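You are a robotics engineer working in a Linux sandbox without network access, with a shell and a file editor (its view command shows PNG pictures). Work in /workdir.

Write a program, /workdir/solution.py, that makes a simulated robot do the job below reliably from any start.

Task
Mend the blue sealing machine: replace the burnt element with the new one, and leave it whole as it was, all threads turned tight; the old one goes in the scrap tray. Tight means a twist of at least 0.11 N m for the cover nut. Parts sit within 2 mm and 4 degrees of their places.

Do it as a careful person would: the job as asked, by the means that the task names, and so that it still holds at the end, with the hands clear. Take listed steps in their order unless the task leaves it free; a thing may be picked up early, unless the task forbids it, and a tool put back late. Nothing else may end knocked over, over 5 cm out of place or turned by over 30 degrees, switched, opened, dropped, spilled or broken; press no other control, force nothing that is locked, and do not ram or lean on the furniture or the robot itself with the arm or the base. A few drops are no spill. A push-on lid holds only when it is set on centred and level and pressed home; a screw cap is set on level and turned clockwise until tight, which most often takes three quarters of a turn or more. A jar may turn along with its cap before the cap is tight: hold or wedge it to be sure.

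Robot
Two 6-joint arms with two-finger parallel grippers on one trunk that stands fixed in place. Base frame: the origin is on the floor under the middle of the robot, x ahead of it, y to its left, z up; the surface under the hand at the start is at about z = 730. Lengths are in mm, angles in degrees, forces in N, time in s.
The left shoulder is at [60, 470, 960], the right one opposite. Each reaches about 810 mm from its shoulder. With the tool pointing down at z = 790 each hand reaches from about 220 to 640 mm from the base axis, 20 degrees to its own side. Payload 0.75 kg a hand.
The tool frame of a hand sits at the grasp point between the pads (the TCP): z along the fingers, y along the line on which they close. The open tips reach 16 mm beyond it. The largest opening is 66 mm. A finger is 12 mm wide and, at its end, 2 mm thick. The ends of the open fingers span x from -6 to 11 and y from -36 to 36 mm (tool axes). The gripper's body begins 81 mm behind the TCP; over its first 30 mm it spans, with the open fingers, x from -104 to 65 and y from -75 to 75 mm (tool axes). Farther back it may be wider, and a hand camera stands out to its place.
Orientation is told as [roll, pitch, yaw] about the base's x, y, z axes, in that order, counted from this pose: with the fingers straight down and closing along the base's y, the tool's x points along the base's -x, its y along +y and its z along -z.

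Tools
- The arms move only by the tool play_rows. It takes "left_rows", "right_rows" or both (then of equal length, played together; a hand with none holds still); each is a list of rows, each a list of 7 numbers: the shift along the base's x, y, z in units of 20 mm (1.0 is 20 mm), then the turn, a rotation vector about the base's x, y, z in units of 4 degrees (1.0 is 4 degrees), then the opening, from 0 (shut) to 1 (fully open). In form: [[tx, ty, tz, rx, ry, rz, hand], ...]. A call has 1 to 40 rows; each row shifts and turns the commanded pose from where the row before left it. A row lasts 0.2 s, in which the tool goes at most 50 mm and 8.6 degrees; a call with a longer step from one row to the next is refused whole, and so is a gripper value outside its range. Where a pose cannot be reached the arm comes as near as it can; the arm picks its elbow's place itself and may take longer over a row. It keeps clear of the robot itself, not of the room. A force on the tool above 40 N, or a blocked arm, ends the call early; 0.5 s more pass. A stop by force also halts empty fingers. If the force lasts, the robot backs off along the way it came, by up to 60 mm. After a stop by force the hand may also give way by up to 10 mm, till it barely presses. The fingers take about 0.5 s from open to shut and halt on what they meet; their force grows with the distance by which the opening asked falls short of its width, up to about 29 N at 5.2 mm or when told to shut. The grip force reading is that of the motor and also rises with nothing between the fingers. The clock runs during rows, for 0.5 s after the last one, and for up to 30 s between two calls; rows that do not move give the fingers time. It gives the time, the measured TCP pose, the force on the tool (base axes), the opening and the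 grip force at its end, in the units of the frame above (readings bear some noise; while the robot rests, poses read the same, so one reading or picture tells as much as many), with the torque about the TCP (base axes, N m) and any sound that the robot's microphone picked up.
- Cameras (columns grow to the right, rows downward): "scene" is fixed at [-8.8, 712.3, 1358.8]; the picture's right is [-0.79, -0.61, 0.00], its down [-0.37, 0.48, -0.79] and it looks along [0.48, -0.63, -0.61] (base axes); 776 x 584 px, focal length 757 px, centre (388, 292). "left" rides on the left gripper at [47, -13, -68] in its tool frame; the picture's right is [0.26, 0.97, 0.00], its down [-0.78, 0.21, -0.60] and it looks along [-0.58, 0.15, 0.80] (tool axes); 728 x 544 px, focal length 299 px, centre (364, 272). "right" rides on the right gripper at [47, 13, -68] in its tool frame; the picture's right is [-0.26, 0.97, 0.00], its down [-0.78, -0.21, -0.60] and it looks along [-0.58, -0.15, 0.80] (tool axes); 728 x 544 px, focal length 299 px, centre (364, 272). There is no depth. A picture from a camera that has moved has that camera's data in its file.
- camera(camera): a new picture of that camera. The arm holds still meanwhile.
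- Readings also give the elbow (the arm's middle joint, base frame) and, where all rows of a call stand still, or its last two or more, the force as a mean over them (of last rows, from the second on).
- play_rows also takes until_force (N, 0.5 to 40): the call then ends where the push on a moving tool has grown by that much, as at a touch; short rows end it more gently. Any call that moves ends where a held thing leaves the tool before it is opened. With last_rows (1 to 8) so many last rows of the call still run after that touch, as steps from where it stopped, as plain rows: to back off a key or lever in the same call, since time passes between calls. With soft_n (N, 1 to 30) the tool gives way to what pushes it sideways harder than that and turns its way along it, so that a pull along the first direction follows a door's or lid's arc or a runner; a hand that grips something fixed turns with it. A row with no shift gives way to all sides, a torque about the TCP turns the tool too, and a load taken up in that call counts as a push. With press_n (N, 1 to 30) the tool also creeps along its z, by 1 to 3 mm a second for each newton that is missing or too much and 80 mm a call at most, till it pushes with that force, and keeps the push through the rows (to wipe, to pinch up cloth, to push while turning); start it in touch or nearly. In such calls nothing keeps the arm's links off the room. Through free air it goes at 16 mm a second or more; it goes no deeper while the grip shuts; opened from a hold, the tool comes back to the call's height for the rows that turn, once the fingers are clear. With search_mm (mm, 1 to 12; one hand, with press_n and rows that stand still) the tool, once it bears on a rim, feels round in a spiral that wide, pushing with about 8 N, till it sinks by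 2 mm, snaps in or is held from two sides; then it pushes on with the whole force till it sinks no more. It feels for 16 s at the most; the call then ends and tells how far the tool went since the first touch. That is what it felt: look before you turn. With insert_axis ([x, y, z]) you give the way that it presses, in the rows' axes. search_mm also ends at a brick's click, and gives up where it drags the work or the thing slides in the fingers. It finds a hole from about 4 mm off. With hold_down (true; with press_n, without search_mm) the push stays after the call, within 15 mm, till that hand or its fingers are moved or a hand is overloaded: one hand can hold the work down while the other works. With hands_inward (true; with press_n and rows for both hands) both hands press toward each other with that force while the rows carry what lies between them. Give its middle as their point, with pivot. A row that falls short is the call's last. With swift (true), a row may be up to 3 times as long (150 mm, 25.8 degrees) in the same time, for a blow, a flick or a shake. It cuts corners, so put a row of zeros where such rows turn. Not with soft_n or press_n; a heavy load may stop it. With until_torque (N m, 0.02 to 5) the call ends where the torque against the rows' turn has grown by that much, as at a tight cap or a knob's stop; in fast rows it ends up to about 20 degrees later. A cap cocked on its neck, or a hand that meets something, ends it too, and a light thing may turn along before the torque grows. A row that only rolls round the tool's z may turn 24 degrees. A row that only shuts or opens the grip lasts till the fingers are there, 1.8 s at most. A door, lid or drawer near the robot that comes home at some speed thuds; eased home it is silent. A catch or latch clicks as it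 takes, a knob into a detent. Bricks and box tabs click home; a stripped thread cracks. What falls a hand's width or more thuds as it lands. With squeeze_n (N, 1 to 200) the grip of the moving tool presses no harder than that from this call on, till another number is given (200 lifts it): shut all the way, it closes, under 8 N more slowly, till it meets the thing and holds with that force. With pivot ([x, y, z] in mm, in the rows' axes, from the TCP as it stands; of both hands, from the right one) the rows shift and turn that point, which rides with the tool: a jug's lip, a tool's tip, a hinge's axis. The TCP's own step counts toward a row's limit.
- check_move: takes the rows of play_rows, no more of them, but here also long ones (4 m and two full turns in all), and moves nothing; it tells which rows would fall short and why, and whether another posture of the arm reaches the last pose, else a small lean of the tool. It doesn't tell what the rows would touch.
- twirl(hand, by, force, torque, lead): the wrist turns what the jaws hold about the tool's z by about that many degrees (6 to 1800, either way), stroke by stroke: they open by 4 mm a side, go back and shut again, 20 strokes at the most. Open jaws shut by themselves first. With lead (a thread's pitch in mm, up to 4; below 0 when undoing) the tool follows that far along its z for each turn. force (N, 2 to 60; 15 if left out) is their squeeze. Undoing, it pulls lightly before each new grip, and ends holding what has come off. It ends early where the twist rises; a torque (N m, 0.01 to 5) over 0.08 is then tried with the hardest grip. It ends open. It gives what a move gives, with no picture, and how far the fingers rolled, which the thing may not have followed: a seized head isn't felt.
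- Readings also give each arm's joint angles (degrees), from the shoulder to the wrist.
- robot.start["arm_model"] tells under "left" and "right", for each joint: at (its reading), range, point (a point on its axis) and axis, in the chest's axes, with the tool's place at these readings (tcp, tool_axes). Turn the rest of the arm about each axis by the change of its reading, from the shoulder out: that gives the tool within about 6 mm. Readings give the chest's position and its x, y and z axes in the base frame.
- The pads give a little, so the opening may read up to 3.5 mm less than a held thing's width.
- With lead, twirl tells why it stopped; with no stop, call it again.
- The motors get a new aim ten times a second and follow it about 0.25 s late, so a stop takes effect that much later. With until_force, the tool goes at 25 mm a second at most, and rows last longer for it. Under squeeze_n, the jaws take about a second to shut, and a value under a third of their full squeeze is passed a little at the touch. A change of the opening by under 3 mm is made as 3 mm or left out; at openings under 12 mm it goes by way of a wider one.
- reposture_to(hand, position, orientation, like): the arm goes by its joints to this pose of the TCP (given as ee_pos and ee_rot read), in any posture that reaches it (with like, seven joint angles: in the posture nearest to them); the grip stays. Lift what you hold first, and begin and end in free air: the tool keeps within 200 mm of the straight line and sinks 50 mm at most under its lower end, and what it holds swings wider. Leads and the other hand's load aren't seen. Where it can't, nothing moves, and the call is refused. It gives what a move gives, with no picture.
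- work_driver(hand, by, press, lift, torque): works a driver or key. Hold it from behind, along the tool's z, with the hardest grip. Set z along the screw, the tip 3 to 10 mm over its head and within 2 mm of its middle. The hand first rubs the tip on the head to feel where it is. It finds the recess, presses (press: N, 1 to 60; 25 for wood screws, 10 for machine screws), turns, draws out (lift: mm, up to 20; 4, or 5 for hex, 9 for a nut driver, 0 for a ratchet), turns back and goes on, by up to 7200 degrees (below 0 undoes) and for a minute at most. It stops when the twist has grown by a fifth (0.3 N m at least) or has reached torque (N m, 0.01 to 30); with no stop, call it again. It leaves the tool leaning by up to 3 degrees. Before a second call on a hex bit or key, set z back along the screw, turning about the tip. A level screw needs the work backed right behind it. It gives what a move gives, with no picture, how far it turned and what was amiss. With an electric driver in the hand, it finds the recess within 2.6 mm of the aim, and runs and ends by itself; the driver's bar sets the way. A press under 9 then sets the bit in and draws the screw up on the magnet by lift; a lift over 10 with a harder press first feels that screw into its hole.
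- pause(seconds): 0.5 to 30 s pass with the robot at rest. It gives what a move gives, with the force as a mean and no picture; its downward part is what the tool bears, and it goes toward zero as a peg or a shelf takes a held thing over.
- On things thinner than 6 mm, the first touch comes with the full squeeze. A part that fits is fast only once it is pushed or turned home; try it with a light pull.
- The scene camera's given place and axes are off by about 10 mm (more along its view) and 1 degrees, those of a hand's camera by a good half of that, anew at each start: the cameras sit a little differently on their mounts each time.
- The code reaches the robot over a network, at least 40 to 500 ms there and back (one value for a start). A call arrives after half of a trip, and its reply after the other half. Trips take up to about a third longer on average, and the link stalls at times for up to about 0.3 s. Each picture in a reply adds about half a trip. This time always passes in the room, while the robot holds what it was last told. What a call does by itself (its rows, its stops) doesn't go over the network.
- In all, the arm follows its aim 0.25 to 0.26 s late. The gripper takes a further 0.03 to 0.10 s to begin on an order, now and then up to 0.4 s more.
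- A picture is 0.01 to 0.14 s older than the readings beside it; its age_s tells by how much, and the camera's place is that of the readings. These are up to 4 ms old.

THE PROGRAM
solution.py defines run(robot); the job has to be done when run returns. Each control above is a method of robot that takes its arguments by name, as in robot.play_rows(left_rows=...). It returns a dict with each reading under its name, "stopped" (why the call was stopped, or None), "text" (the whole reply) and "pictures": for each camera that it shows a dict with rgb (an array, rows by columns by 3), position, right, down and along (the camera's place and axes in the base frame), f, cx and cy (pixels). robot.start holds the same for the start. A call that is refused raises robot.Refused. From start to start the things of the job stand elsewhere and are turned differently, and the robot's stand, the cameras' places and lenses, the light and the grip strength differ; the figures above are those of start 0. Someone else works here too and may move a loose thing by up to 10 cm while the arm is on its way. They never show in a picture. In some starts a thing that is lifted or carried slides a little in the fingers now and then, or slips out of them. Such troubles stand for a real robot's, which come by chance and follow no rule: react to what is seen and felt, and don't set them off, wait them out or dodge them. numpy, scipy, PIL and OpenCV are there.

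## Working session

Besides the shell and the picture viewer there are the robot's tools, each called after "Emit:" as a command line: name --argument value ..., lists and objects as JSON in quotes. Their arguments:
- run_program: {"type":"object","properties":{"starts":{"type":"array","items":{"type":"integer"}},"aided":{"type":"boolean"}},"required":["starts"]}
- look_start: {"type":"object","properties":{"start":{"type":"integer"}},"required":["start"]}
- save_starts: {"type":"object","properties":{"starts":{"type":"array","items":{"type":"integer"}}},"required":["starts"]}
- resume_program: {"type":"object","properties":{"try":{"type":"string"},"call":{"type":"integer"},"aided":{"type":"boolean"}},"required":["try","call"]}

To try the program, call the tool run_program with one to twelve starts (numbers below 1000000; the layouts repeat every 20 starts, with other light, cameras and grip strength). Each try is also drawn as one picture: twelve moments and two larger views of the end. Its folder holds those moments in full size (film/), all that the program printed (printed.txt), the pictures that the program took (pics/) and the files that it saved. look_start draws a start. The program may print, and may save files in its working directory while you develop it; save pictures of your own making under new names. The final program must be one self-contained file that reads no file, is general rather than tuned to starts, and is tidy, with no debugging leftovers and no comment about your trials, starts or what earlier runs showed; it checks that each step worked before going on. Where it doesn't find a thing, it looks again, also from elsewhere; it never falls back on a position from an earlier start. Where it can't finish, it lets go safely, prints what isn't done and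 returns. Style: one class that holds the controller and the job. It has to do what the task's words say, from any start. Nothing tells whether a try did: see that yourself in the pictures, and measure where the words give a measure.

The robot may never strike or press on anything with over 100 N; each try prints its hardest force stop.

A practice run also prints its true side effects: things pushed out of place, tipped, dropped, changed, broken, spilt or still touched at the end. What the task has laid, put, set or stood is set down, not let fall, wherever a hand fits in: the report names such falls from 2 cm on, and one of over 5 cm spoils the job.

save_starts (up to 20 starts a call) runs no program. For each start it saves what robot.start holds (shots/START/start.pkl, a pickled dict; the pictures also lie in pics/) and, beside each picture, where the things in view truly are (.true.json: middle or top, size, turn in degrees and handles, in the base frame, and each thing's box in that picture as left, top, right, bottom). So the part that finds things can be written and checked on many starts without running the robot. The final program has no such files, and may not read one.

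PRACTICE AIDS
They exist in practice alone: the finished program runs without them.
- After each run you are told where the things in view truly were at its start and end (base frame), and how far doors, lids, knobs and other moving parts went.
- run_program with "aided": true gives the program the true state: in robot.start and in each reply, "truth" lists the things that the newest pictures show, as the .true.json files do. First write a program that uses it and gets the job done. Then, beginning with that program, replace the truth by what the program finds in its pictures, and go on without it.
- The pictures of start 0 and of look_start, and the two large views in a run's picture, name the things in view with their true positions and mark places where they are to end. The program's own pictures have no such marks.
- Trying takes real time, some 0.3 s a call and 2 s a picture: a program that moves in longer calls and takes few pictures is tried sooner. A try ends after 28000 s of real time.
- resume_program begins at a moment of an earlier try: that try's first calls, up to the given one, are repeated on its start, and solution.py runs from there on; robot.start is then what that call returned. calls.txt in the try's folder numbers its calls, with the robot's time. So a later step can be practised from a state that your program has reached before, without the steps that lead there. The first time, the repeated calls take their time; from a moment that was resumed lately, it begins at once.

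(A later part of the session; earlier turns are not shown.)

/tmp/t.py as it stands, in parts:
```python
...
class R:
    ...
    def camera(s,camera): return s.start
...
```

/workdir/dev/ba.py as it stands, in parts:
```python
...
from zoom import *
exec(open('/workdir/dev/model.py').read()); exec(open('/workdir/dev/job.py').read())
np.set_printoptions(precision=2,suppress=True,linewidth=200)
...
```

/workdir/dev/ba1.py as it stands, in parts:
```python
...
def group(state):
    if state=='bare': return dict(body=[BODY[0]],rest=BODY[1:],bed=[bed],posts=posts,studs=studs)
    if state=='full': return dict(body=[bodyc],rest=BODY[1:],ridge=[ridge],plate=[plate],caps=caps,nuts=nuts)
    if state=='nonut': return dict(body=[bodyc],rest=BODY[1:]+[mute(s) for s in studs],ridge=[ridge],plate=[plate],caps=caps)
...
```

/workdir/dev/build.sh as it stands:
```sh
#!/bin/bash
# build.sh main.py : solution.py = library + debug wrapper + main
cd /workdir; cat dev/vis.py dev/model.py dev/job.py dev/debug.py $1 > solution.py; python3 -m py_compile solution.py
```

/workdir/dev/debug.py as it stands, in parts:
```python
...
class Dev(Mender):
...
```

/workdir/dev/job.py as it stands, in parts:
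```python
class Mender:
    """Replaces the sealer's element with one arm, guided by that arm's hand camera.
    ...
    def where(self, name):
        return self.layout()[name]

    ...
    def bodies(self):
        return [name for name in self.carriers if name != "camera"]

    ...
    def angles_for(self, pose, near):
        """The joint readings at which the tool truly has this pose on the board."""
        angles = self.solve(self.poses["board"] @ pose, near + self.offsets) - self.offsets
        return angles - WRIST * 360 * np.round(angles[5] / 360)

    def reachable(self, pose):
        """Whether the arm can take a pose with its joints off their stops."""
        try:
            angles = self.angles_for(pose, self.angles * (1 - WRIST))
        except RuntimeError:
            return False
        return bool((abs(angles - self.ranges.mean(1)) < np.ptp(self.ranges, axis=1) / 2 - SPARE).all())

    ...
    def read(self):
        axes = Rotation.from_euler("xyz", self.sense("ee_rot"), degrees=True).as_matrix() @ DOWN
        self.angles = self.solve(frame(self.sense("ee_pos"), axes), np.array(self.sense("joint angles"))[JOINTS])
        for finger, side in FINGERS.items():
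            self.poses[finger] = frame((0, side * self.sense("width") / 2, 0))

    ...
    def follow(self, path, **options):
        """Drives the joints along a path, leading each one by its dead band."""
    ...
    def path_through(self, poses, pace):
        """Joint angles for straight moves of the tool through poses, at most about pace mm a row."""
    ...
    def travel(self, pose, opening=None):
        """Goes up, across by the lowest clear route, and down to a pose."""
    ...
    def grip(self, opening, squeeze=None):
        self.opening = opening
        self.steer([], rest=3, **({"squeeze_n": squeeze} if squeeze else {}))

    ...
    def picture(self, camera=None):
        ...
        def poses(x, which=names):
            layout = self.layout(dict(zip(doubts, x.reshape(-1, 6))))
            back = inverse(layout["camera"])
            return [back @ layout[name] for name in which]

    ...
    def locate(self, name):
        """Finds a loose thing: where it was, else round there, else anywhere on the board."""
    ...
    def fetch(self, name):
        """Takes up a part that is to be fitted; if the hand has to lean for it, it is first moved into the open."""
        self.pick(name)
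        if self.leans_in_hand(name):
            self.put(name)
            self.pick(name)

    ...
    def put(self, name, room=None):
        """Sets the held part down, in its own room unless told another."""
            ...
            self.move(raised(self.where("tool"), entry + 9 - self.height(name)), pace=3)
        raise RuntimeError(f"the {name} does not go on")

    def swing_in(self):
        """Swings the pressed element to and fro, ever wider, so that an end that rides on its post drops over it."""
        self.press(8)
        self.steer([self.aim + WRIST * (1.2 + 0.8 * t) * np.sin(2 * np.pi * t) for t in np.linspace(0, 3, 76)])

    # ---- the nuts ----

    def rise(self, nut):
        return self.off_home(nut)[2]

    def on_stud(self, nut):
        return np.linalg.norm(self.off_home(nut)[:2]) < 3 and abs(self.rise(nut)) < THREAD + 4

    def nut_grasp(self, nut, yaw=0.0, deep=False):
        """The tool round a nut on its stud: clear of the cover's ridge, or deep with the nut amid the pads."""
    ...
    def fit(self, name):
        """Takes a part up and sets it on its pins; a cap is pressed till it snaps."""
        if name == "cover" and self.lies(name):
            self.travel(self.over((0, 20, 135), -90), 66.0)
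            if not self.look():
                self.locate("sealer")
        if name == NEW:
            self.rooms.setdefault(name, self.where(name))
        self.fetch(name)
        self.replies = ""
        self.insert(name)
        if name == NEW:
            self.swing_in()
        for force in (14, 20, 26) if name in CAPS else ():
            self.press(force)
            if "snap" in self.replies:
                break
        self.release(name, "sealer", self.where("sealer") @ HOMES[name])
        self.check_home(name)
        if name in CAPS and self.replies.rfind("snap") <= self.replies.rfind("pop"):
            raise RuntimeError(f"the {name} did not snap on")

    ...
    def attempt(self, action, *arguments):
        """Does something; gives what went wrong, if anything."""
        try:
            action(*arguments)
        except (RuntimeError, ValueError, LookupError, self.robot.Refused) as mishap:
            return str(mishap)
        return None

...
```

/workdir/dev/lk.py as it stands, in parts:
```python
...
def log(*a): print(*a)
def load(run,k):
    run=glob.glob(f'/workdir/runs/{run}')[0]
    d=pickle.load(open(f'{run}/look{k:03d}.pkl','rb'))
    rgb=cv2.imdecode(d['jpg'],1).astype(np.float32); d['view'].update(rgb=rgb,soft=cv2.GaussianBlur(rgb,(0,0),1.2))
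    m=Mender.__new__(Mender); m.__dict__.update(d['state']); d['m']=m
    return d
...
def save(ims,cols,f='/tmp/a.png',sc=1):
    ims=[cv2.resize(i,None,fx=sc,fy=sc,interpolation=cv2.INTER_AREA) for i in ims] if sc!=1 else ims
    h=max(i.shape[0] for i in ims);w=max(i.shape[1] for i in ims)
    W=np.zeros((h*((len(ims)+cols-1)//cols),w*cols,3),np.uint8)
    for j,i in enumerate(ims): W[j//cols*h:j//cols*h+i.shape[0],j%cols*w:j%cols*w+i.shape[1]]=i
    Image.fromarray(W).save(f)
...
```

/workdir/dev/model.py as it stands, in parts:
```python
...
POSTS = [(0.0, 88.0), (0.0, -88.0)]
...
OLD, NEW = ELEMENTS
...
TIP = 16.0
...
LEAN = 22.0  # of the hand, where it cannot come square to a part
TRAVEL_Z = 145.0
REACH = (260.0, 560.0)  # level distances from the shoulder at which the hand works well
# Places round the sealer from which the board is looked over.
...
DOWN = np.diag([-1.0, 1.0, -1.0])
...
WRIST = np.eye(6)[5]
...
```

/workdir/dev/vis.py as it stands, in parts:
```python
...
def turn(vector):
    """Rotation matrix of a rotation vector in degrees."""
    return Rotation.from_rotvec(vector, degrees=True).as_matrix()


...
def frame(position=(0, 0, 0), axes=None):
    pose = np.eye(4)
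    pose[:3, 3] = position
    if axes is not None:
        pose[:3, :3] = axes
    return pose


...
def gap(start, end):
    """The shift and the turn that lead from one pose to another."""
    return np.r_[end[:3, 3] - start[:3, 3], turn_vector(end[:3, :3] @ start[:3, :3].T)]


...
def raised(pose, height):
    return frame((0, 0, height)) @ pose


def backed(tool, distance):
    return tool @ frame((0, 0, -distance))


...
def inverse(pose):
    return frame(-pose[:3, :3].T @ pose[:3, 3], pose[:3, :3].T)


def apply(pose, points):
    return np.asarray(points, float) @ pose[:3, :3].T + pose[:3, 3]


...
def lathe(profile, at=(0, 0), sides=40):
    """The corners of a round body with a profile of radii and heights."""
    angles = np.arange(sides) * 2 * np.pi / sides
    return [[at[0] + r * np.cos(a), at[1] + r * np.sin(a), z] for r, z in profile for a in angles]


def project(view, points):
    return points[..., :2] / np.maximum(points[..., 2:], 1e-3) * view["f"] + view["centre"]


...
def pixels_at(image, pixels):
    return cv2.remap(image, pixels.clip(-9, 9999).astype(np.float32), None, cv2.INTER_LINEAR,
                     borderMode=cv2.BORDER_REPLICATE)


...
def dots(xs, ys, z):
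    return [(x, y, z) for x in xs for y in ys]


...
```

```bash
cd /workdir; cat dev/lk.py; cat /tmp/t42.py; grep -vE "^      \." runs/063_start302/log.txt | grep -n -A40 "checkpoint scrap_old" | cut -c1-220 | head -70
```

```text
# offline helper: load looks, redraw, refit
import sys, pickle, glob
for _f in ('vis','model','job','debug'): exec(open(f'/workdir/dev/{_f}.py').read())
from PIL import Image
def log(*a): print(*a)
def load(run,k):
    run=glob.glob(f'/workdir/runs/{run}')[0]
    d=pickle.load(open(f'{run}/look{k:03d}.pkl','rb'))
    rgb=cv2.imdecode(d['jpg'],1).astype(np.float32); d['view'].update(rgb=rgb,soft=cv2.GaussianBlur(rgb,(0,0),1.2))
    m=Mender.__new__(Mender); m.__dict__.update(d['state']); d['m']=m
    return d
def render(d,scale=1):
    m=d['m']
    if 'spot' in d:
        name,(score,pose)=d['spot']
        im=draw(d['view'],[SHAPES[kind(name)]],[inverse(m.where('camera'))@pose],scale) if pose is not None else draw(d['view'],[],[],scale)
    else:
        im=draw(d['view'],[m.shapes(n,m.owner(n,d['doubts'])) for n in m.bodies()],d['placed'],scale)
    cv2.putText(im,str(d['shots']),(8,im.shape[0]-10),0,.8,(255,255,0),2)
    return im
def save(ims,cols,f='/tmp/a.png',sc=1):
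    ims=[cv2.resize(i,None,fx=sc,fy=sc,interpolation=cv2.INTER_AREA) for i in ims] if sc!=1 else ims
    h=max(i.shape[0] for i in ims);w=max(i.shape[1] for i in ims)
    W=np.zeros((h*((len(ims)+cols-1)//cols),w*cols,3),np.uint8)
    for j,i in enumerate(ims): W[j//cols*h:j//cols*h+i.shape[0],j%cols*w:j%cols*w+i.shape[1]]=i
    Image.fromarray(W).save(f)
if __name__=='__main__':
    # lk.py cols scale [crop=x0,y0,x1,y1] run:k,k,k ...
    cols,sc=int(sys.argv[1]),float(sys.argv[2]); ims=[]; crop=None
    for a in sys.argv[3:]:
        if a.startswith('crop='): crop=list(map(int,a[5:].split(','))); continue
        run,ks=a.split(':')
        for k in ks.split(','):
            s=max(1,int(np.ceil(sc))); d=load(run,int(k)); im=render(d,s)
            if crop: im=im[crop[1]*s:crop[3]*s,crop[0]*s:crop[2]*s].copy(); cv2.putText(im,k,(8,im.shape[0]-10),0,.8,(255,255,0),2)
            ims.append(im)
    save(ims,cols,sc=sc/s)
exec(open('/workdir/dev/lk.py').read().split("if __name__")[0])
import re
for run in sorted(glob.glob('/workdir/runs/063_*')+glob.glob('/workdir/runs/056_*')+glob.glob('/workdir/runs/046_*')+glob.glob('/workdir/runs/04[12]_*')):
    t=open(run+'/log.txt').read()
    m=re.search(r'== checkpoint scrap_oldelement(.*?)(== checkpoint fit_newelement|$)',t,re.S)
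    if not m: continue
    out=[]
    for l in m.group(1).split('\n'):
        if l.startswith('look') and 'new element' in l:
            d=load(run.split('/')[-1],int(l.split()[1])); M=d['m']
            if M.carriers.get(NEW)=='sealer': continue
            P=dict(zip(M.bodies(),d['placed']))[NEW]
            ring,plain=(pixels_at(d['view']['soft'],project(d['view'],apply(P,p))[None])[0] for p in (lathe([(4.4,4)],POSTS[0],12),lathe([(8.3,4)],POSTS[0],4)))
            ring,plain=(pixels_at(d['view']['soft'],project(d['view'],apply(P,p))[None])[0] for p in (lathe([(4.4,4)],POSTS[0],12),dots((-5,5),(81,95),4)))
            out.append(('H' if M.carriers[NEW]=='tool' else '')+'%.2f'%contrast(np.median(plain,0),np.median(ring,0),'pale'))
    print(run[-12:],*out)
122:== checkpoint scrap_oldelement 347 643.3
123-look 83 [349] board:0.96/387[-0.05  0.07  0.16] sealer:0.97/141[0.47 0.39 0.12] new element:0.95/245[-0.51  0.01 -0.33  0.  ]
124-look 84 [351] board:0.91/280[ 0.03 -0.3   0.06] sealer:0.08/22[ 0.08 -0.11  0.07] new element:0.98/257[ 0.16 -0.21  0.05 -0.1 ]
125-look 85 [355] board:0.82/291[ 0.22 -0.37  0.03] sealer:0.33/28[ 0.24 -0.54 -0.15] new element:0.89/263[ 0.19 -0.23 -0.06  0.02]
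126-look 86 [359] board:0.79/282[ 0.18 -0.41  0.08] sealer:0.59/15[-0.29 -0.62  0.05] new element:0.80/267[-0.41 -0.06  0.12 -0.09]
127-   [362] stopped in row 9 (left hand): the held thing left the tool; the commanded pose is now the measured one
128-== MISHAP fit ('new element',) RuntimeError('a move was stopped in row 9 (left hand): the held thing left the tool; the commanded pose is now the measured one') move <- travel <- insert <- fit <- wrapped
129-   truth 
130-== checkpoint mishap1 362 671.8
131-spot 87 [367] new element in board of 2 0.86 [-89.41 170.95   1.51] yaw -3.1 tilt 0.0
132-spot 88 [367] new element in board of 2 0.86 [-89.42 170.93   1.58] yaw -3.1 tilt 0.0
133-spot 89 [367] new element in board of 4 0.86 [-88.9  170.91  -1.4 ] yaw -2.8 tilt 2.0
134-look 90 [367] board:0.90/367[-0.52  0.13  0.15] sealer:0.94/165[0.53 0.17 0.1 ] new element:0.86/201[ 0.14  0.02 -0.28  0.1 ]
135-look 91 [369] board:0.84/275[-0.35  0.03  0.06] sealer:0.81/45[-0.37  0.23 -0.35] new element:0.86/230[ 0.12  0.07  0.13 -0.01]
136-look 92 [371] board:0.83/243[ 0.13 -0.32  0.06] sealer:0.00/0[0. 0. 0.] new element:0.83/243[-0.12 -0.33  0.09 -0.07]
137-look 93 [373] board:0.77/248[ 0.31 -0.38  0.09] sealer:0.00/0[0. 0. 0.] new element:0.77/248[ 0.05 -0.05  0.22 -0.01]
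138-look 94 [376] board:0.71/250[-0.04 -0.33  0.06] sealer:0.00/0[0. 0. 0.] new element:0.70/250[ 0.03  0.05 -0.03  0.02]
139-look 95 [380] board:0.97/152[-0.1   0.02  0.17] sealer:0.97/152[0.04 0.72 0.08] new element:0.77/184[ 0.36  0.04  0.89  0.15 -0.01  0.39]
140-look 96 [392] board:0.90/475[ 0.08 -0.16  0.04] sealer:0.90/475[ 0.08 -0.59 -0.07] new element:0.73/269[-0.23 -0.04 -0.39  0.38  0.02]
141-look 97 [394] board:0.87/496[-0.24  0.09 -0.07] sealer:0.87/496[0.32 0.54 0.04] new element:0.72/227[-0.23  0.27 -0.8   0.31 -0.02]
142-== MISHAP fit ('new element',) RuntimeError('the new element does not sit in its place') check_home <- fit <- wrapped
143-   truth 
144-== checkpoint mishap2 394 751.1
145-spot 98 [398] new element in board of 2 0.84 [ 0.19  1.3  62.85] yaw 0.0 tilt 0.0
146-spot 99 [398] new element in board of 2 0.85 [ 0.16  1.32 62.99] yaw 0.0 tilt 0.0
147-spot 100 [398] new element in board of 4 0.84 [ 0.2   1.17 62.82] yaw 0.1 tilt 0.2
148-look 101 [398] board:0.63/640[ 0.29 -0.03  0.08] sealer:0.48/388[-0.35 -0.31  0.01] new element:0.86/253[-0.19 -0.04 -0.47 -0.03]
149-look 102 [400] board:0.63/633[ 0.12 -0.11  0.07] sealer:0.47/383[-0.44 -0.54 -0.04] new element:0.85/250[-0.07 -0.25 -0.06 -0.05]
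150-look 103 [402] board:0.81/432[-0.22  0.15  0.12] sealer:0.93/190[-0.28 -0.76  0.  ] new element:0.78/242[-0.16  0.35  0.61 -0.  ]
151-look 104 [405] board:0.79/425[-0.39  0.08  0.15] sealer:0.94/177[-0.21 -1.02  0.  ] new element:0.73/248[ 0.05 -0.24  0.06 -0.02]
152-look 105 [409] board:0.61/420[ 0.17 -0.03  0.02] sealer:0.59/179[-0.51  0.68 -0.08] new element:0.67/241[-0.14 -0.2  -0.45 -0.03]
153-look 106 [413] board:0.98/145[-0.28  0.03  0.16] sealer:0.98/145[-0.37 -0.19 -0.05] new element:0.82/182[ 0.06  0.05  0.38 -0.04 -0.01  0.06]
154-look 107 [425] board:0.87/476[-0.07 -0.07  0.09] sealer:0.87/476[-0.14 -0.04 -0.02] new element:0.74/268[ 0.2  -0.36 -0.32  0.19 -0.22]
155-look 108 [427] board:0.86/487[-0.22  0.23  0.08] sealer:0.86/487[0.39 0.56 0.13] new element:0.71/223[ 0.22 -0.09 -0.96  0.22 -0.22]
156-== MISHAP fit ('new element',) RuntimeError('the new element does not sit in its place') check_home <- fit <- wrapped
157-   truth 
158-== checkpoint mishap3 427 821.8
159-spot 109 [431] new element in board of 2 0.84 [ 0.24  0.74 62.93] yaw -0.1 tilt 0.0
160-spot 110 [431] new element in board of 2 0.84 [ 0.24  0.74 62.94] yaw -0.1 tilt 0.0
161-spot 111 [431] new element in board of 4 0.83 [ 0.22  0.96 62.98] yaw -0.2 tilt 0.3
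162-look 112 [431] board:0.63/633[ 0.4  -0.12 -0.08] sealer:0.48/383[-0.39 -0.6  -0.03] new element:0.85/250[ 0.16 -0.12 -0.54 -0.08]
```

```bash
cd /workdir; cat > /tmp/t50.py <<'EOF'
exec(open('/workdir/dev/lk.py').read().split("if __name__")[0])
ims=[]
for k in (83,84,85,86,90,91,93,95):
    d=load('063_start302',k)
    im=d['view']['rgb'].clip(0,255).astype(np.uint8).copy()
    cv2.putText(im,str(k),(8,im.shape[0]-10),0,.8,(255,255,0),2)
    ims.append(im)
save(ims,4,sc=0.65)
EOF
python3 /tmp/t50.py
```

```text
(no output)
```

View /tmp/a.png

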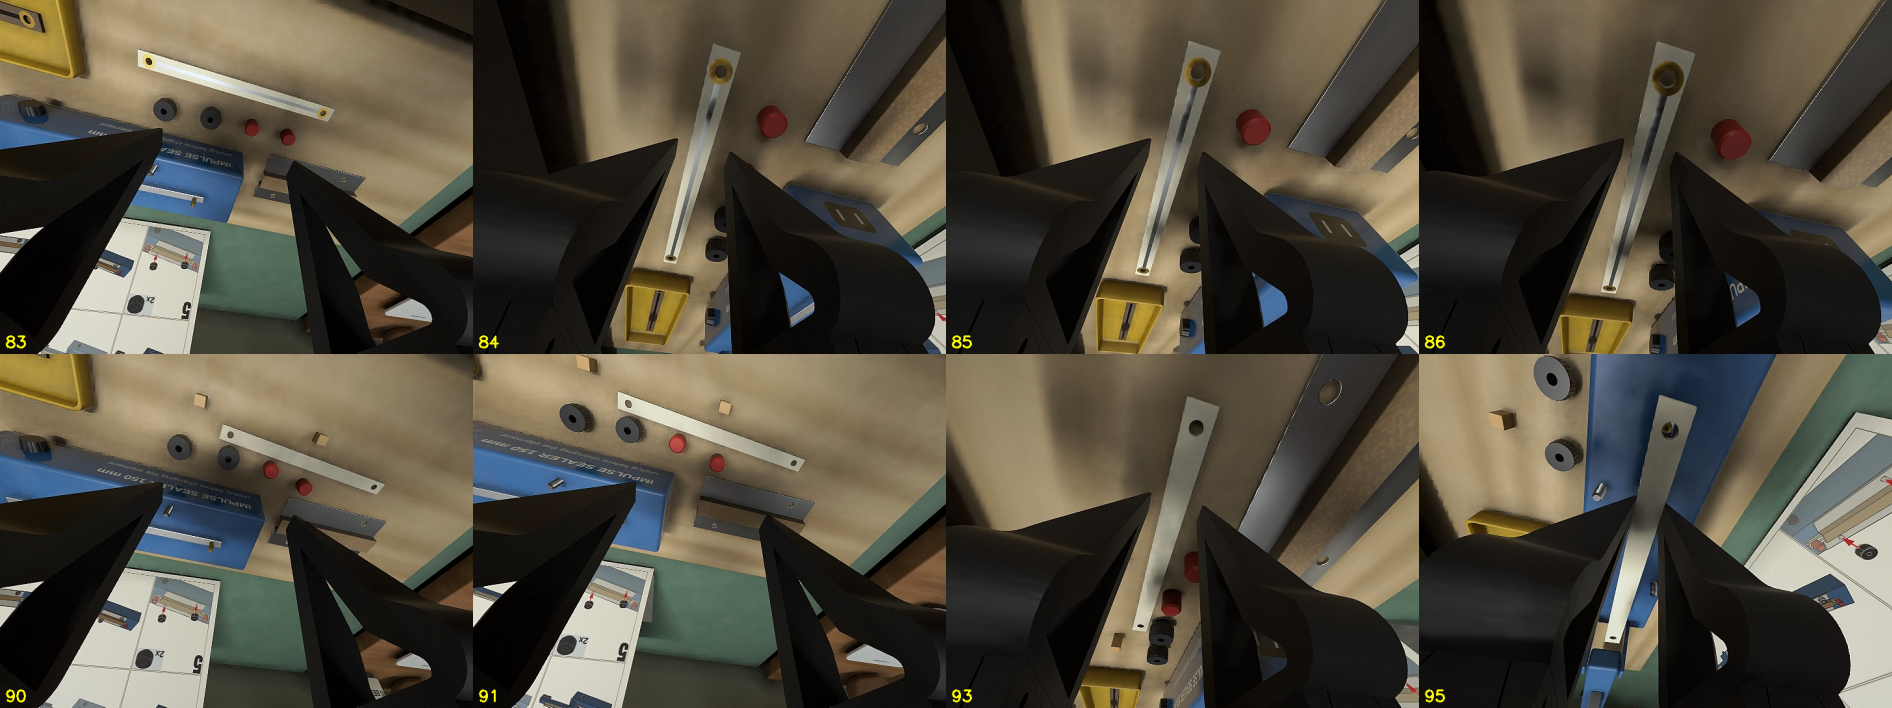

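```bash
cd /workdir; cat > /tmp/t51.py <<'EOF'
exec(open('/workdir/dev/lk.py').read().split("if __name__")[0])
import re
for run in sorted(glob.glob('/workdir/runs/063_*')+glob.glob('/workdir/runs/056_*')+glob.glob('/workdir/runs/046_*')+glob.glob('/workdir/runs/04[12]_*')):
    t=open(run+'/log.txt').read()
    m=re.search(r'== checkpoint scrap_oldelement(.*?)(== checkpoint fit_newelement|$)',t,re.S)
    if not m: continue
    out=[]
    for l in m.group(1).split('\n'):
        if l.startswith('look') and 'new element' in l:
            d=load(run.split('/')[-1],int(l.split()[1])); M=d['m']
            P=dict(zip(M.bodies(),d['placed']))[NEW]
            v=[]
            for post in POSTS:
                ring,plain=(pixels_at(d['view']['soft'],project(d['view'],apply(P,p))[None])[0] for p in (lathe([(4.5,4)],post,12),np.array(dots((-4,4),(-7,7),4))+(*post,0)))
                f=lambda c: np.log((c[...,1]+15)/(c[...,2]+15))
                v.append(np.median(f(ring))-np.median(f(plain)))
            out.append({'tool':'H','sealer':'S','board':''}[M.carriers[NEW]]+'%d/%d'%tuple(100*np.array(v)))
    print(run[-12:],*out[:14])
EOF
python3 /tmp/t51.py
```

```text
/041_start51 36/37 53/15 53/13 52/11 H54/-9 S41/52
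/041_start52 34/39 49/15 51/-11 51/-13 H50/0 S39/55
/041_start53 37/38 54/22 55/21 55/19 H54/12 S45/60
/041_start54 35/37 53/5 53/-14 53/-15 H53/1 S46/56
/041_start55 36/40 53/15 54/15 54/12 H54/14 S42/50
/041_start56 43/30 54/27 54/23 54/21 H55/16 S48/59
/041_start57 26/31 59/25 59/22 59/21 H56/19 S47/61
/041_start59 38/36 52/18 47/18 47/18 H0/15 S54/38
/041_start68 43/38 55/23 56/23 56/21 H42/18 S54/41
/041_start70 46/42 56/21 56/20 57/19 H-5/12 H-5/-5 S61/41
042_start107 45/41 54/22 52/23 52/19 H-4/24 S51/46
042_start118 47/41 56/25 55/23 54/23 H11/19 S51/41
/042_start61 41/39 53/23 53/20 52/19 H53/21 S50/55
/042_start62 43/44 57/26 57/24 56/22 H57/21 S50/57
/042_start63 41/36 58/25 58/25 59/23 H56/8 S45/56
/042_start64 39/40 53/-6 53/-14 52/-9 H53/2 S42/51
/042_start65 40/46 55/20 56/21 55/20 H55/15 H56/14 S46/56
/042_start87 47/42 48/25 51/24 47/23 H-8/24 S53/40
/042_start88 0/12 26/7 27/0 0/1 25/8 0/9 26/9 10/-24 1/-5 0/0 12/-6 10/-20 10/-23 -1/0
/042_start90 30/41 55/26 55/26 55/26 H11/22 S50/48
/042_start98 41/39 57/6 57/3 57/-16 H4/1 S52/39
/042_start99 0/-3 0/0 0/0 0/0 0/0 0/-1 9/3 6/16 16/13 8/13 16/13 0/8 7/15 16/14
046_start108 41/42 55/27 54/26 54/24 H30/20 S53/47
046_start110 49/42 57/24 55/24 56/22 H-4/17 S58/47
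046_start119 47/42 57/24 58/25 57/24 H14/24 S56/48
046_start127 50/40 57/29 57/27 57/25 H41/20 S56/47
046_start128 48/40 56/22 55/21 56/20 H3/0 S57/46
046_start138 45/38 56/23 54/20 51/21 H-10/14 S56/45
/046_start66 39/43 53/21 53/21 55/20 H52/16 S44/52
/046_start69 39/42 53/20 53/20 56/17 H54/15 S46/57
/046_start71 36/42 54/17 55/18 55/18 H54/12 S43/48
/046_start72 29/43 55/23 56/23 55/22 H56/21 S49/62
/046_start81 38/31 54/22 56/21 56/20 H55/16 S49/53
/046_start84 40/38 58/25 58/27 60/25 H58/16 S46/54
056_start200 32/46 14/16 8/21 28/24 H55/6 S48/53
056_start201 38/13 56/20 56/19 58/15 H58/9 S43/54
056_start202 30/46 55/22 56/22 55/21 H55/10 S49/54
056_start203 38/31 51/19 53/16 54/9 H54/-2 S38/8
056_start204 43/47 53/22 52/21 53/21 H54/14 S42/2
056_start205 42/43 52/18 52/18 52/17 H52/0 S48/57
056_start206 39/39 53/19 54/18 53/17 H53/10 S44/53
056_start207 42/35 54/15 55/14 54/13 H1/8 S52/39
056_start208 46/38 56/21 57/21 56/19 H35/15 S50/43
056_start209 43/23 58/34 58/32 60/33 H59/-12 S53/52
056_start210 45/38 57/23 57/22 55/22 H43/15 S54/44
056_start211 41/26 56/33 59/22 59/13 H59/0 S51/49
063_start300 39/44 53/22 54/23 54/22 H55/3 S46/54
063_start301 44/36 55/28 55/28 56/26 H62/28 S49/58
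063_start302 43/39 57/27 57/28 56/26 0/0 0/0 0/-1 0/0 0/-1 H0/0 S0/1 S0/0 1/1 1/2
063_start303 41/38 54/24 55/24 55/21 H55/21 S48/55
063_start304 40/44 55/20 55/20 54/19 H56/21 S47/61
063_start312 42/44 55/23 56/25 56/21 H55/19 S50/55
063_start313 42/46 52/25 50/27 51/25 H51/-5 S50/55
063_start314 32/36 54/18 56/17 56/17 H56/15 S43/47
063_start315 41/31 55/22 56/20 55/14 H56/0 S48/51
063_start316 39/42 51/19 50/20 50/19 H52/12 S47/52
063_start317 37/42 53/16 54/16 53/15 H54/1 S46/50
063_start319 47/41 56/21 54/23 56/21 H30/-1 S62/48
```

```bash
cd /workdir; mkdir -p dev/old/c12a; cp dev/{vis,model,job,debug}.py dev/old/c12a/
python3 - <<'EOF'
import re
p='/workdir/dev/job.py'; s=open(p).read()
s=s.replace('''    # ---- the nuts ----
''','''    def face_down(self, name):
        """Looks whether the element lies with the brass of its eyelets underneath."""
        self.locate(name)
        view, pose = self.picture(), inverse(self.where("camera")) @ self.where(name)
        spots = [dots((-5, 5), (-95, -81, 81, 95), 4), *(lathe([(4.5, 4)], post, 12) for post in POSTS)]
        colours = (pixels_at(view["soft"], project(view, apply(pose, points))[None])[0] + 15 for points in spots)
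        plain, *eyelets = (np.median(rgb[:, 1] / rgb[:, 2]) for rgb in colours)
        return max(eyelets) < 1.13 * plain

    def turn_over(self, name):
        """Sweeps the element over the sealer, which holds its long end back so that it swings round in the pads."""
        self.fetch(name)
        first, *sweep = (backed(self.where("sealer") @ frame((x, 0, z), turn((0, lean, 0)) @ DOWN), TIP - 2)
                         for x, z, lean in SWEEP)
        self.travel(first)
        self.grip(0, 6)
        self.follow(self.path_through(sweep, 8))
        self.grip(0, 200)
        self.poses[name] = frame(axes=turn((0, 0, 180))) @ self.poses[name]
        self.put(name)
        if self.face_down(name):
            raise RuntimeError(f"the {name} lies face down")

    # ---- the nuts ----
''')
s=s.replace('''            self.rooms.setdefault(name, self.where(name))
        self.fetch(name)
''','''            self.rooms.setdefault(name, self.where(name))
            if self.face_down(name):
                self.turn_over(name)
        self.fetch(name)
''')
open(p,'w').write(s)
p='/workdir/dev/model.py'; s=open(p).read()
s=s.replace('''TRAVEL_Z = 145.0
''','''# The way of the pads across the sealer that turns an element over: x, z and the hand's lean.
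SWEEP = [(-163, 135, 45), (-143, 135, 45), (-113, 162, 30), (-78, 181, 15), (-40, 188, 0), (22, 163, 0), (68, 118, 0),
         (75, 68, 0)]
TRAVEL_Z = 145.0
''')
open(p,'w').write(s)
EOF
cat > /tmp/t52.py <<'EOF'
exec(open('/workdir/dev/lk.py').read().split("if __name__")[0])
for run in sorted(glob.glob('/workdir/runs/063_*')):
    d=pickle.load(open(run+'/scrap_oldelement.pkl','rb'))
    m=Mender.__new__(Mender); m.__dict__.update(d['state'])
    ps=[backed(m.where("sealer") @ frame((x, 0, z), turn((0, lean, 0)) @ DOWN), TIP - 2) for x,z,lean in SWEEP]
    print(run[-12:],m.hand,[m.reachable(p) for p in ps].count(True), m.reachable(raised(ps[0],60)), m.angles_for(ps[0],m.angles*(1-WRIST)), m.angles_for(raised(ps[0],60),m.angles*(1-WRIST))[4], m.angles_for(ps[-1],m.angles*(1-WRIST)))
print(m.ranges)
EOF
python3 /tmp/t52.py
```

```text
063_start300 left 8 True [ 41.11  23.07 105.1   33.04  86.28  31.47] 94.91074514664282 [34.11 34.1  86.31  4.85 57.15 34.88]
063_start301 left 8 True [ 35.97  19.67 110.71  26.37  89.25  27.35] 98.55124653300757 [29.56 31.21 91.53  1.81 57.8  30.32]
063_start302 left 8 True [ 40.35  24.14 103.03  32.45  90.27  27.88] 98.78379015536696 [33.49 35.38 83.76  4.34 61.5  30.86]
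063_start303 left 8 True [ 43.24  24.22 103.4   27.3   87.79  32.8 ] 96.28780668653631 [36.16 35.21 84.59 -1.55 59.23 36.07]
063_start304 left 8 True [46.66 29.76 93.16 30.91 92.07 39.94] 99.87427499349073 [39.67 41.22 72.93  0.13 66.46 41.96]
063_start312 left 8 True [ 42.52  24.36 103.02  27.95  89.18  32.3 ] 97.68774765216314 [35.57 35.52 83.92 -0.47 60.52 35.34]
063_start313 left 8 True [ 42.33  25.29 101.46  26.59  91.78  32.22] 100.22107522187471 [35.54 36.67 81.86 -1.6  63.36 34.85]
063_start314 left 8 True [ 43.68  25.24 102.14  24.46  89.73  32.38] 98.15337833656858 [36.78 36.45 82.76 -4.21 61.51 35.22]
063_start315 left 8 True [ 42.22  24.92 102.16  27.12  90.91  32.45] 99.39303647573011 [35.36 36.18 82.81 -1.06 62.29 35.38]
063_start316 left 8 True [ 42.21  24.37 102.55  28.93  89.71  30.65] 98.23912582000592 [35.29 35.58 83.42  0.87 60.8  33.74]
063_start317 left 8 True [ 41.14  24.87 102.18  29.14  91.8   34.04] 100.25980578997255 [34.4  36.23 82.52  1.27 63.19 36.88]
063_start319 right 8 True [40.   33.26 87.18 28.52 97.47 38.15] 105.36727607688145 [34.16 46.96 62.42  1.6  71.66 38.26]
[[-175.  175.]
 [-104.   70.]
 [   2.  178.]
 [-175.  175.]
 [-105.  126.]
 [-175.  175.]]
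```

```bash
cd /workdir; cat > dev/m10.py <<'EOF'

def resumed(robot):
    import glob
    for f in glob.glob("/workdir/runs/*/*.pkl"):
        if "/look" in f or not any(w in f for w in WANT):
            continue
        d = _pickle.load(open(f, "rb"))
        now = d["state"]["now"]
        if abs(now["t"] - robot.start["t"]) < 3 and np.linalg.norm(np.subtract(now[d["state"]["hand"] + "_ee_pos"], robot.start[d["state"]["hand"] + "_ee_pos"])) < 2:
            print("resumed", f)
            return Dev(robot, f[len("/workdir/runs/"):-4])
    raise SystemExit("no checkpoint")


WANT = ["063_start302/mishap1."]


def run(robot):
    d = resumed(robot)
    plain = d.follow
    def follow(path, **o):
        if d.opening == 0 and len(path) > 60 and not o:
            for i in range(0, len(path), 10):
                r = plain(path[i:i + 10])
                d.robot.camera(camera="scene")
                d.robot.camera(camera=d.hand)
                log("sweep", r)
            return r
        return plain(path, **o)
    Dev.follow2 = follow
    print(d.attempt(d.recover))
    before = d.where("sealer")
    print(d.attempt(d.fit, NEW), gap(before, d.where("sealer")))
EOF
bash dev/build.sh dev/m10.py
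```

```text
(no output)
```

Emit:
resume_program --try "063_start302" --call 362

```text
start 302: the program ran to its end; ended at 825 s after 63 calls; force stops 0; side effects: none; picture: runs/064_start302/film.png
truly, at the start (base frame, mm): new element middle [265.0, 300.0, 756.0], turned -90.0 degrees; non-stick cover middle [380.0, 190.0, 803.0], turned -90.0 degrees; terminal cap middle [380.0, 278.0, 815.0], turned -90.0 degrees; terminal cap middle [380.0, 102.0, 815.0], turned -90.0 degrees; cover nut middle [352.0, 232.0, 807.0], turned -90.0 degrees; cover nut middle [408.0, 148.0, 807.0], turned -90.0 degrees; burnt element middle [380.0, 190.0, 805.0], turned -90.0 degrees; sealing machine arm middle [380.0, -62.0, 843.0], turned to 178.0 degrees (shut 0.0, open 178.0); scrap tray middle [260.0, 20.0, 751.0], turned -90.0 degrees; blue sealing machine middle [376.0, 190.0, 794.0], turned -90.0 degrees; sealer repair work board middle [305.0, 170.0, 742.0], turned -90.0 degrees; sealer repair leaflet middle [630.0, 110.0, 863.0], turned -87.0 degrees
truly, at the end (base frame, mm): new element middle [380.0, 190.0, 805.0], turned -90.0 degrees; non-stick cover middle [372.0, 430.0, 746.0], turned -90.0 degrees; terminal cap middle [307.0, 323.0, 748.0], turned -89.0 degrees; terminal cap middle [316.0, 368.0, 748.0], turned 2.0 degrees; cover nut middle [309.0, 227.0, 748.0], turned 143.0 degrees; cover nut middle [306.0, 276.0, 748.0], turned 121.0 degrees; blue sealing machine middle [375.0, 190.0, 794.0], turned -90.0 degrees; sealer repair work board middle [305.0, 170.0, 742.0], turned -90.0 degrees; sealer repair leaflet middle [630.0, 110.0, 863.0], turned -87.0 degrees; sealing machine arm middle [380.0, -62.0, 843.0], turned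 to 178.0 degrees (shut 0.0, open 178.0); scrap tray middle [260.0, 20.0, 751.0], turned -90.0 degrees
truly, parts that move: sealing machine arm turns from 0 (shut) to 178 (open) degrees: 178 at the start, 178 to 178 on the way, 178 at the end; kitchen scale tare button slides from 0 (shut) to 2 (open) mm: -0 at the start, -0 to -0 on the way, -0 at the end
resumed /workdir/runs/063_start302/mishap1.pkl
None
None [-0.22  0.15 -0.    0.    0.   -0.02]
```

```bash
cd /workdir; grep -vE "^      \." runs/064_start302/log.txt | cut -c1-200; ls runs/064_start302/pics | head -50
```

```text
spot 87 [367] new element in board of 2 0.11 [-17.15  41.9   57.54] yaw 65.5 tilt 0.0
spot 88 [367] new element in board of 2 0.86 [-89.46 170.49   2.28] yaw -3.1 tilt 0.0
spot 89 [367] new element in board of 4 0.86 [-88.82 170.83  -1.15] yaw -2.8 tilt 1.7
look 90 [367] board:0.89/365[-0.49  0.1   0.11] sealer:0.93/165[0.93 0.24 0.16] new element:0.86/201[ 0.3   0.39 -0.24  0.1 ]
look 91 [369] board:0.84/275[-0.16  0.06  0.07] sealer:0.82/45[-0.32  0.34 -0.33] new element:0.86/230[-0.13  0.04  0.17  0.01]
look 92 [372] board:0.80/265[-0.07  0.01  0.09] sealer:0.67/31[ 0.28  0.03 -0.04] new element:0.86/234[ 0.19  0.15 -0.2  -0.08]
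look 93 [374] board:0.73/245[ 0.28 -0.38  0.08] sealer:0.00/0[0. 0. 0.] new element:0.73/245[-0.25 -0.48  0.2  -0.05]
look 94 [376] board:0.72/249[ 0.12 -0.37  0.06] sealer:0.00/0[0. 0. 0.] new element:0.71/249[ 0.03  0.01  0.08 -0.04]
look 95 [379] board:0.69/253[ 0.09 -0.4   0.07] sealer:0.00/0[0. 0. 0.] new element:0.68/253[-0.33 -0.14  0.06 -0.02]
look 96 [389] board:0.51/29[ 0.09 -0.18 -0.08] sealer:0.51/29[ 0.48 -0.17 -0.16] new element:0.46/139[-0.03 -4.95  1.83 -0.95  0.04  0.36]
look 97 [397] board:0.76/383[-0.34  0.02  0.08] sealer:1.00/132[1.12 0.32 0.16] new element:0.35/252[ 0.43  0.84 -0.69  0.23]
spot 98 [397] new element in board of 2 0.76 [-112.94   95.79    9.  ] yaw 0.3 tilt 0.0
spot 99 [397] new element in board of 2 0.99 [-114.12   98.49   14.57] yaw 0.3 tilt 0.0
spot 100 [397] new element in board of 4 0.99 [-114.12   98.34   14.59] yaw 0.3 tilt 0.2
look 101 [397] board:0.99/388[-0.13  0.03  0.16] sealer:1.00/131[0.85 0.31 0.18] new element:0.99/257[-0.06 -0.01 -0.23  0.01]
look 102 [400] board:0.96/414[-0.01  0.03  0.1 ] sealer:0.95/161[0.65 0.17 0.12] new element:0.97/253[ 0.13 -0.05 -0.25 -0.04]
look 103 [402] board:0.88/307[ 0.5  -0.28 -0.01] sealer:0.48/45[ 1.29 -1.08 -0.45] new element:0.95/262[-0.17 -0.11 -0.2  -0.11]
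look 104 [404] board:0.78/289[ 0.2  -0.44  0.08] sealer:0.26/26[-0.28 -0.7   0.03] new element:0.88/264[ 0.22 -0.34  0.14 -0.04]
look 105 [408] board:0.72/279[ 0.11 -0.39  0.07] sealer:0.00/13[0. 0. 0.] new element:0.78/266[-0.23  0.03  0.08  0.05]
look 106 [412] board:0.97/143[-0.06  0.18 -0.08] sealer:0.97/143[ 0.31 -0.2  -0.06] new element:0.86/183[0.31 0.05 0.71 0.28 0.02 0.35]
look 107 [425] board:0.97/480[ 0.14 -0.05  0.12] sealer:0.97/480[-0.53  0.35  0.04] new element:1.00/268[ 0.06 -0.43 -0.2   0.24 -0.26]
   truth 
== checkpoint fit_newelement 425 824.5
415_left.json
415_left.png
417_left.json
417_left.png
418_left.json
418_left.png
420_left.json
420_left.png
423_left.json
423_left.png
425_left.json
425_left.png
428_left.json
428_left.png
439_left.json
439_left.png
447_left.json
447_left.png
448_left.json
448_left.png
450_left.json
450_left.png
452_left.json
452_left.png
454_left.json
454_left.png
459_left.json
459_left.png
463_left.json
463_left.png
477_left.json
477_left.png
```

```bash
cd /workdir; python3 dev/lk.py 3 0.8 064_start302:95,96,97,102,106,107; grep -E "^      \." runs/064_start302/log.txt | sed -n 12,28p | cut -c1-200
```

```text
      . [381] t=708.5 p=[-86.07 216.15  34.57] yaw=-93.2 tilt=[ 0.5  -0.61] F=[0.0, -0.1, -4.3] M=[-0.02, -0.09, -0.02] w=13.0 g=21.8 lag=[-0.04 -0.24 -0.15 -0.89  0.12  0.84]
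      . [383] t=721.1 p=[-151.78    1.7   143.19] yaw=-0.2 tilt=[-39.86   0.79] F=[2.0, -0.1, 2.9] M=[0.1, 0.12, 0.03] w=13.0 g=21.9 lag=[ 0.02  0.71  0.37  0.26  0.3  -0.65]
      . [384] t=722.3 p=[-152.01    1.83  142.69] yaw=-0.4 tilt=[-39.96   0.8 ] F=[0.7, -0.2, 1.5] M=[0.11, 0.08, 0.02] w=13.5 g=7.9 lag=[ 0.05  0.61  0.34  0.21  0.29 -0.28]
      . [386] t=735.6 p=[72.14 -0.03 78.67] yaw=-0.5 tilt=[-0.3   0.36] F=[-0.9, -0.9, 2.7] M=[0.07, 0.08, 0.02] w=13.5 g=6.4 lag=[-0.47  0.51  0.01  0.26  0.18 -0.46]
      . [387] t=736.8 p=[71.67  0.82 77.87] yaw=-0.5 tilt=[-0.59  0.58] F=[-6.8, 3.2, 3.6] M=[0.02, 0.01, 0.08] w=13.0 g=22.1 lag=[-0.43  0.36  0.1   0.29 -0.13 -0.44]
      . [388] t=743.9 p=[-112.94  156.71   49.9 ] yaw=89.9 tilt=[ 0.02 -0.21] F=[1.3, -0.6, 2.4] M=[0.07, 0.03, 0.0] w=13.0 g=21.8 lag=[ 0.14  0.6   0.85  0.19 -0.7  -0.27]
      . [390] t=745.4 p=[-114.36  161.99   36.62] yaw=89.8 tilt=[0.34 0.8 ] F=[2.0, 0.9, 3.9] M=[-0.14, 0.08, -0.05] w=13.0 g=22.0 lag=[ 0.06  0.78  0.48  0.1  -0.31 -0.29]
      . [391] t=747.2 p=[-114.64  161.78   27.94] yaw=89.8 tilt=[0.37 0.76] F=[1.4, -0.2, 4.4] M=[-0.09, 0.04, 0.0] w=13.0 g=21.8 lag=[-0.36  0.73  0.32  0.6  -0.07 -1.24]
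      . [392] t=748.4 p=[-114.49  162.56   27.86] yaw=89.9 tilt=[0.38 0.95] F=[1.9, 0.8, -3.5] M=[-0.05, 0.07, -0.03] w=13.0 g=22.1 lag=[ 0.04 -0.03  0.01  0.43 -0.07 -0.46]
      . [393] t=749.8 p=[-114.82  162.17   27.95] yaw=89.8 tilt=[0.38 0.86] F=[0.1, -0.5, -2.3] M=[0.01, -0.08, 0.03] w=26.0 g=0.0 lag=[-0.01  0.02 -0.04  0.22 -0.03 -0.21]
      . [394] t=751.7 p=[-114.05  162.     50.91] yaw=90.2 tilt=[0.74 0.67] F=[0.1, 0.6, -5.5] M=[-0.03, -0.14, -0.03] w=26.0 g=0.1 lag=[-0.02 -0.35 -0.47  0.47  0.35 -0.83]
      . [395] t=753.9 p=[-116.35  161.57  147.05] yaw=90.3 tilt=[1.14 0.44] F=[1.7, -0.8, -4.3] M=[0.06, -0.07, 0.04] w=26.0 g=0.0 lag=[-0.54  0.29 -0.9   0.45  0.27 -1.04]
      . [396] t=759.4 p=[-104.42  110.06  145.41] yaw=-0.2 tilt=[-0.4 -0.3] F=[-4.9, 4.1, 0.3] M=[0.01, -0.01, 0.07] w=66.0 g=0.1 lag=[ 0.39  0.62 -0.42 -0.15  0.08  0.3 ]
      . [399] t=764.7 p=[-104.5    97.51  145.14] yaw=-0.4 tilt=[-0.02 -0.  ] F=[-4.3, 4.3, 0.1] M=[-0.08, -0.07, -0.01] w=66.0 g=0.1 lag=[ 0.27  0.63 -0.49 -0.17  0.27  0.58]
      . [401] t=772.5 p=[-112.45  144.35   54.7 ] yaw=-90.5 tilt=[-0.2  -0.17] F=[1.7, -0.6, 3.2] M=[0.05, 0.05, 0.01] w=26.0 g=0.0 lag=[ 0.24  0.75  0.77 -0.38 -0.72  0.94]
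      . [403] t=774.0 p=[-114.42  145.91   40.99] yaw=-89.8 tilt=[ 0.09 -0.02] F=[1.9, -0.3, 2.8] M=[0.03, 0.06, -0.04] w=26.0 g=0.1 lag=[-0.1   0.7   0.47 -0.31 -0.1   0.46]
      . [405] t=775.6 p=[-114.27  145.02   26.51] yaw=-90.1 tilt=[-0.19 -0.4 ] F=[0.6, -1.2, 2.4] M=[0.04, 0.06, -0.01] w=26.0 g=0.0 lag=[ 0.11  0.51  0.48 -0.99 -0.03  1.13]
```

View /tmp/a.png

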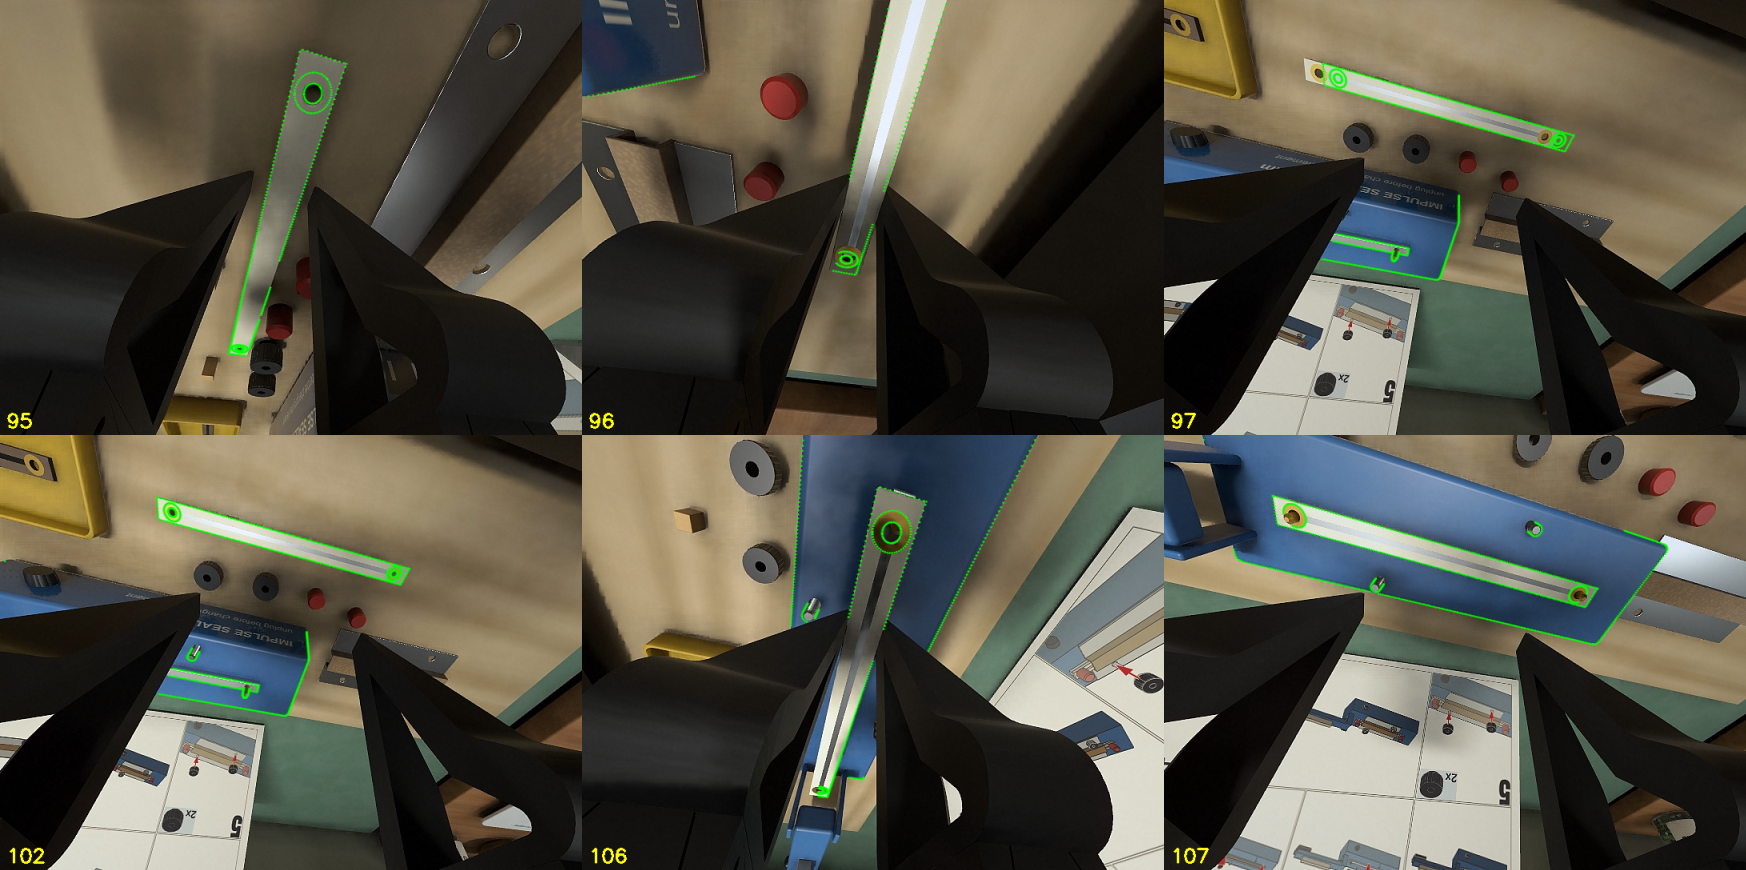

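```bash
cd /workdir; python3 - <<'EOF'
s=open('dev/m10.py').read()
s=s[:s.index('WANT = [')]+'''WANT = ["063_start302/mishap1.", "063_start319/scrap_oldelement."]


def run(robot):
    d = resumed(robot)
    print(d.attempt(d.recover))
    for k in range(6):
        before, c = d.where("sealer"), d.robot.calls
        if k in (1, 2, 3):
            d.rooms.pop(NEW, None)
        else:
            d.rooms.setdefault(NEW, d.where(NEW))
        was = d.face_down(NEW)
        r = d.attempt(d.turn_over, NEW)
        if r and "face down" not in r:
            print(d.attempt(d.recover))
        print(k, was, r, d.robot.calls - c, gap(before, d.where("sealer")), d.where(NEW)[:3, 3])
    print(d.attempt(d.fit, NEW))
'''
open('dev/m10.py','w').write(s)
EOF
bash dev/build.sh dev/m10.py; grep "checkpoint scrap" runs/063_start319/log.txt
```

```text
== checkpoint scrap_oldelement 364 694.9
```

Emit:
resume_program --try "063_start302" --call 362

```text
start 302: the program ran to its end; ended at 1378 s after 296 calls; force stops 0; side effects: none; picture: runs/065_start302/film.png
truly, at the start (base frame, mm): new element middle [265.0, 300.0, 756.0], turned -90.0 degrees; non-stick cover middle [380.0, 190.0, 803.0], turned -90.0 degrees; terminal cap middle [380.0, 278.0, 815.0], turned -90.0 degrees; terminal cap middle [380.0, 102.0, 815.0], turned -90.0 degrees; cover nut middle [352.0, 232.0, 807.0], turned -90.0 degrees; cover nut middle [408.0, 148.0, 807.0], turned -90.0 degrees; burnt element middle [380.0, 190.0, 805.0], turned -90.0 degrees; sealing machine arm middle [380.0, -62.0, 843.0], turned to 178.0 degrees (shut 0.0, open 178.0); scrap tray middle [260.0, 20.0, 751.0], turned -90.0 degrees; blue sealing machine middle [376.0, 190.0, 794.0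], turned -90.0 degrees; sealer repair work board middle [305.0, 170.0, 742.0], turned -90.0 degrees; sealer repair leaflet middle [630.0, 110.0, 863.0], turned -87.0 degrees
truly, at the end (base frame, mm): new element middle [379.0, 191.0, 805.0], turned -90.0 degrees; non-stick cover middle [372.0, 430.0, 746.0], turned -90.0 degrees; terminal cap middle [307.0, 323.0, 748.0], turned -89.0 degrees; terminal cap middle [316.0, 368.0, 748.0], turned 2.0 degrees; cover nut middle [309.0, 227.0, 748.0], turned 143.0 degrees; cover nut middle [307.0, 276.0, 748.0], turned 121.0 degrees; blue sealing machine middle [375.0, 190.0, 794.0], turned -90.0 degrees; sealer repair work board middle [305.0, 170.0, 742.0], turned -90.0 degrees; sealer repair leaflet middle [630.0, 110.0, 863.0], turned -87.0 degrees; scrap tray middle [260.0, 20.0, 751.0], turned -90.0 degrees; sealing machine arm middle [380.0, -62.0, 843.0], turned to 178.0 degrees (shut 0.0, open 178.0)
truly, parts that move: sealing machine arm turns from 0 (shut) to 178 (open) degrees: 178 at the start, 178 to 178 on the way, 178 at the end; kitchen scale tare button slides from 0 (shut) to 2 (open) mm: -0 at the start, -0 to -0 on the way, -0 at the end
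resumed /workdir/runs/063_start302/mishap1.pkl
None
0 True None 33 [0. 0. 0. 0. 0. 0.] [-114.89   99.39   14.22]
mishap t=844 call 435 turn_over new element the new element lies face down
1 False the new element lies face down 35 [ 0.55 -0.23 -0.   -0.    0.    0.06] [ 82.31 118.21  -0.21]
2 True None 35 [-0.27 -0.25 -0.   -0.    0.   -0.01] [ 77.34 112.46  -0.07]
mishap t=1013 call 506 turn_over new element the new element lies face down
3 False the new element lies face down 36 [ 0.56  0.16 -0.   -0.    0.    0.  ] [ 84.09 100.32  -0.17]
4 True None 59 [ 0.01 -0.37 -0.   -0.    0.    0.05] [ 78.42 127.84   0.01]
mishap t=1235 call 599 turn_over new element the new element lies face down
5 False the new element lies face down 34 [0. 0. 0. 0. 0. 0.] [ 80.85 122.94  -0.22]
None
```

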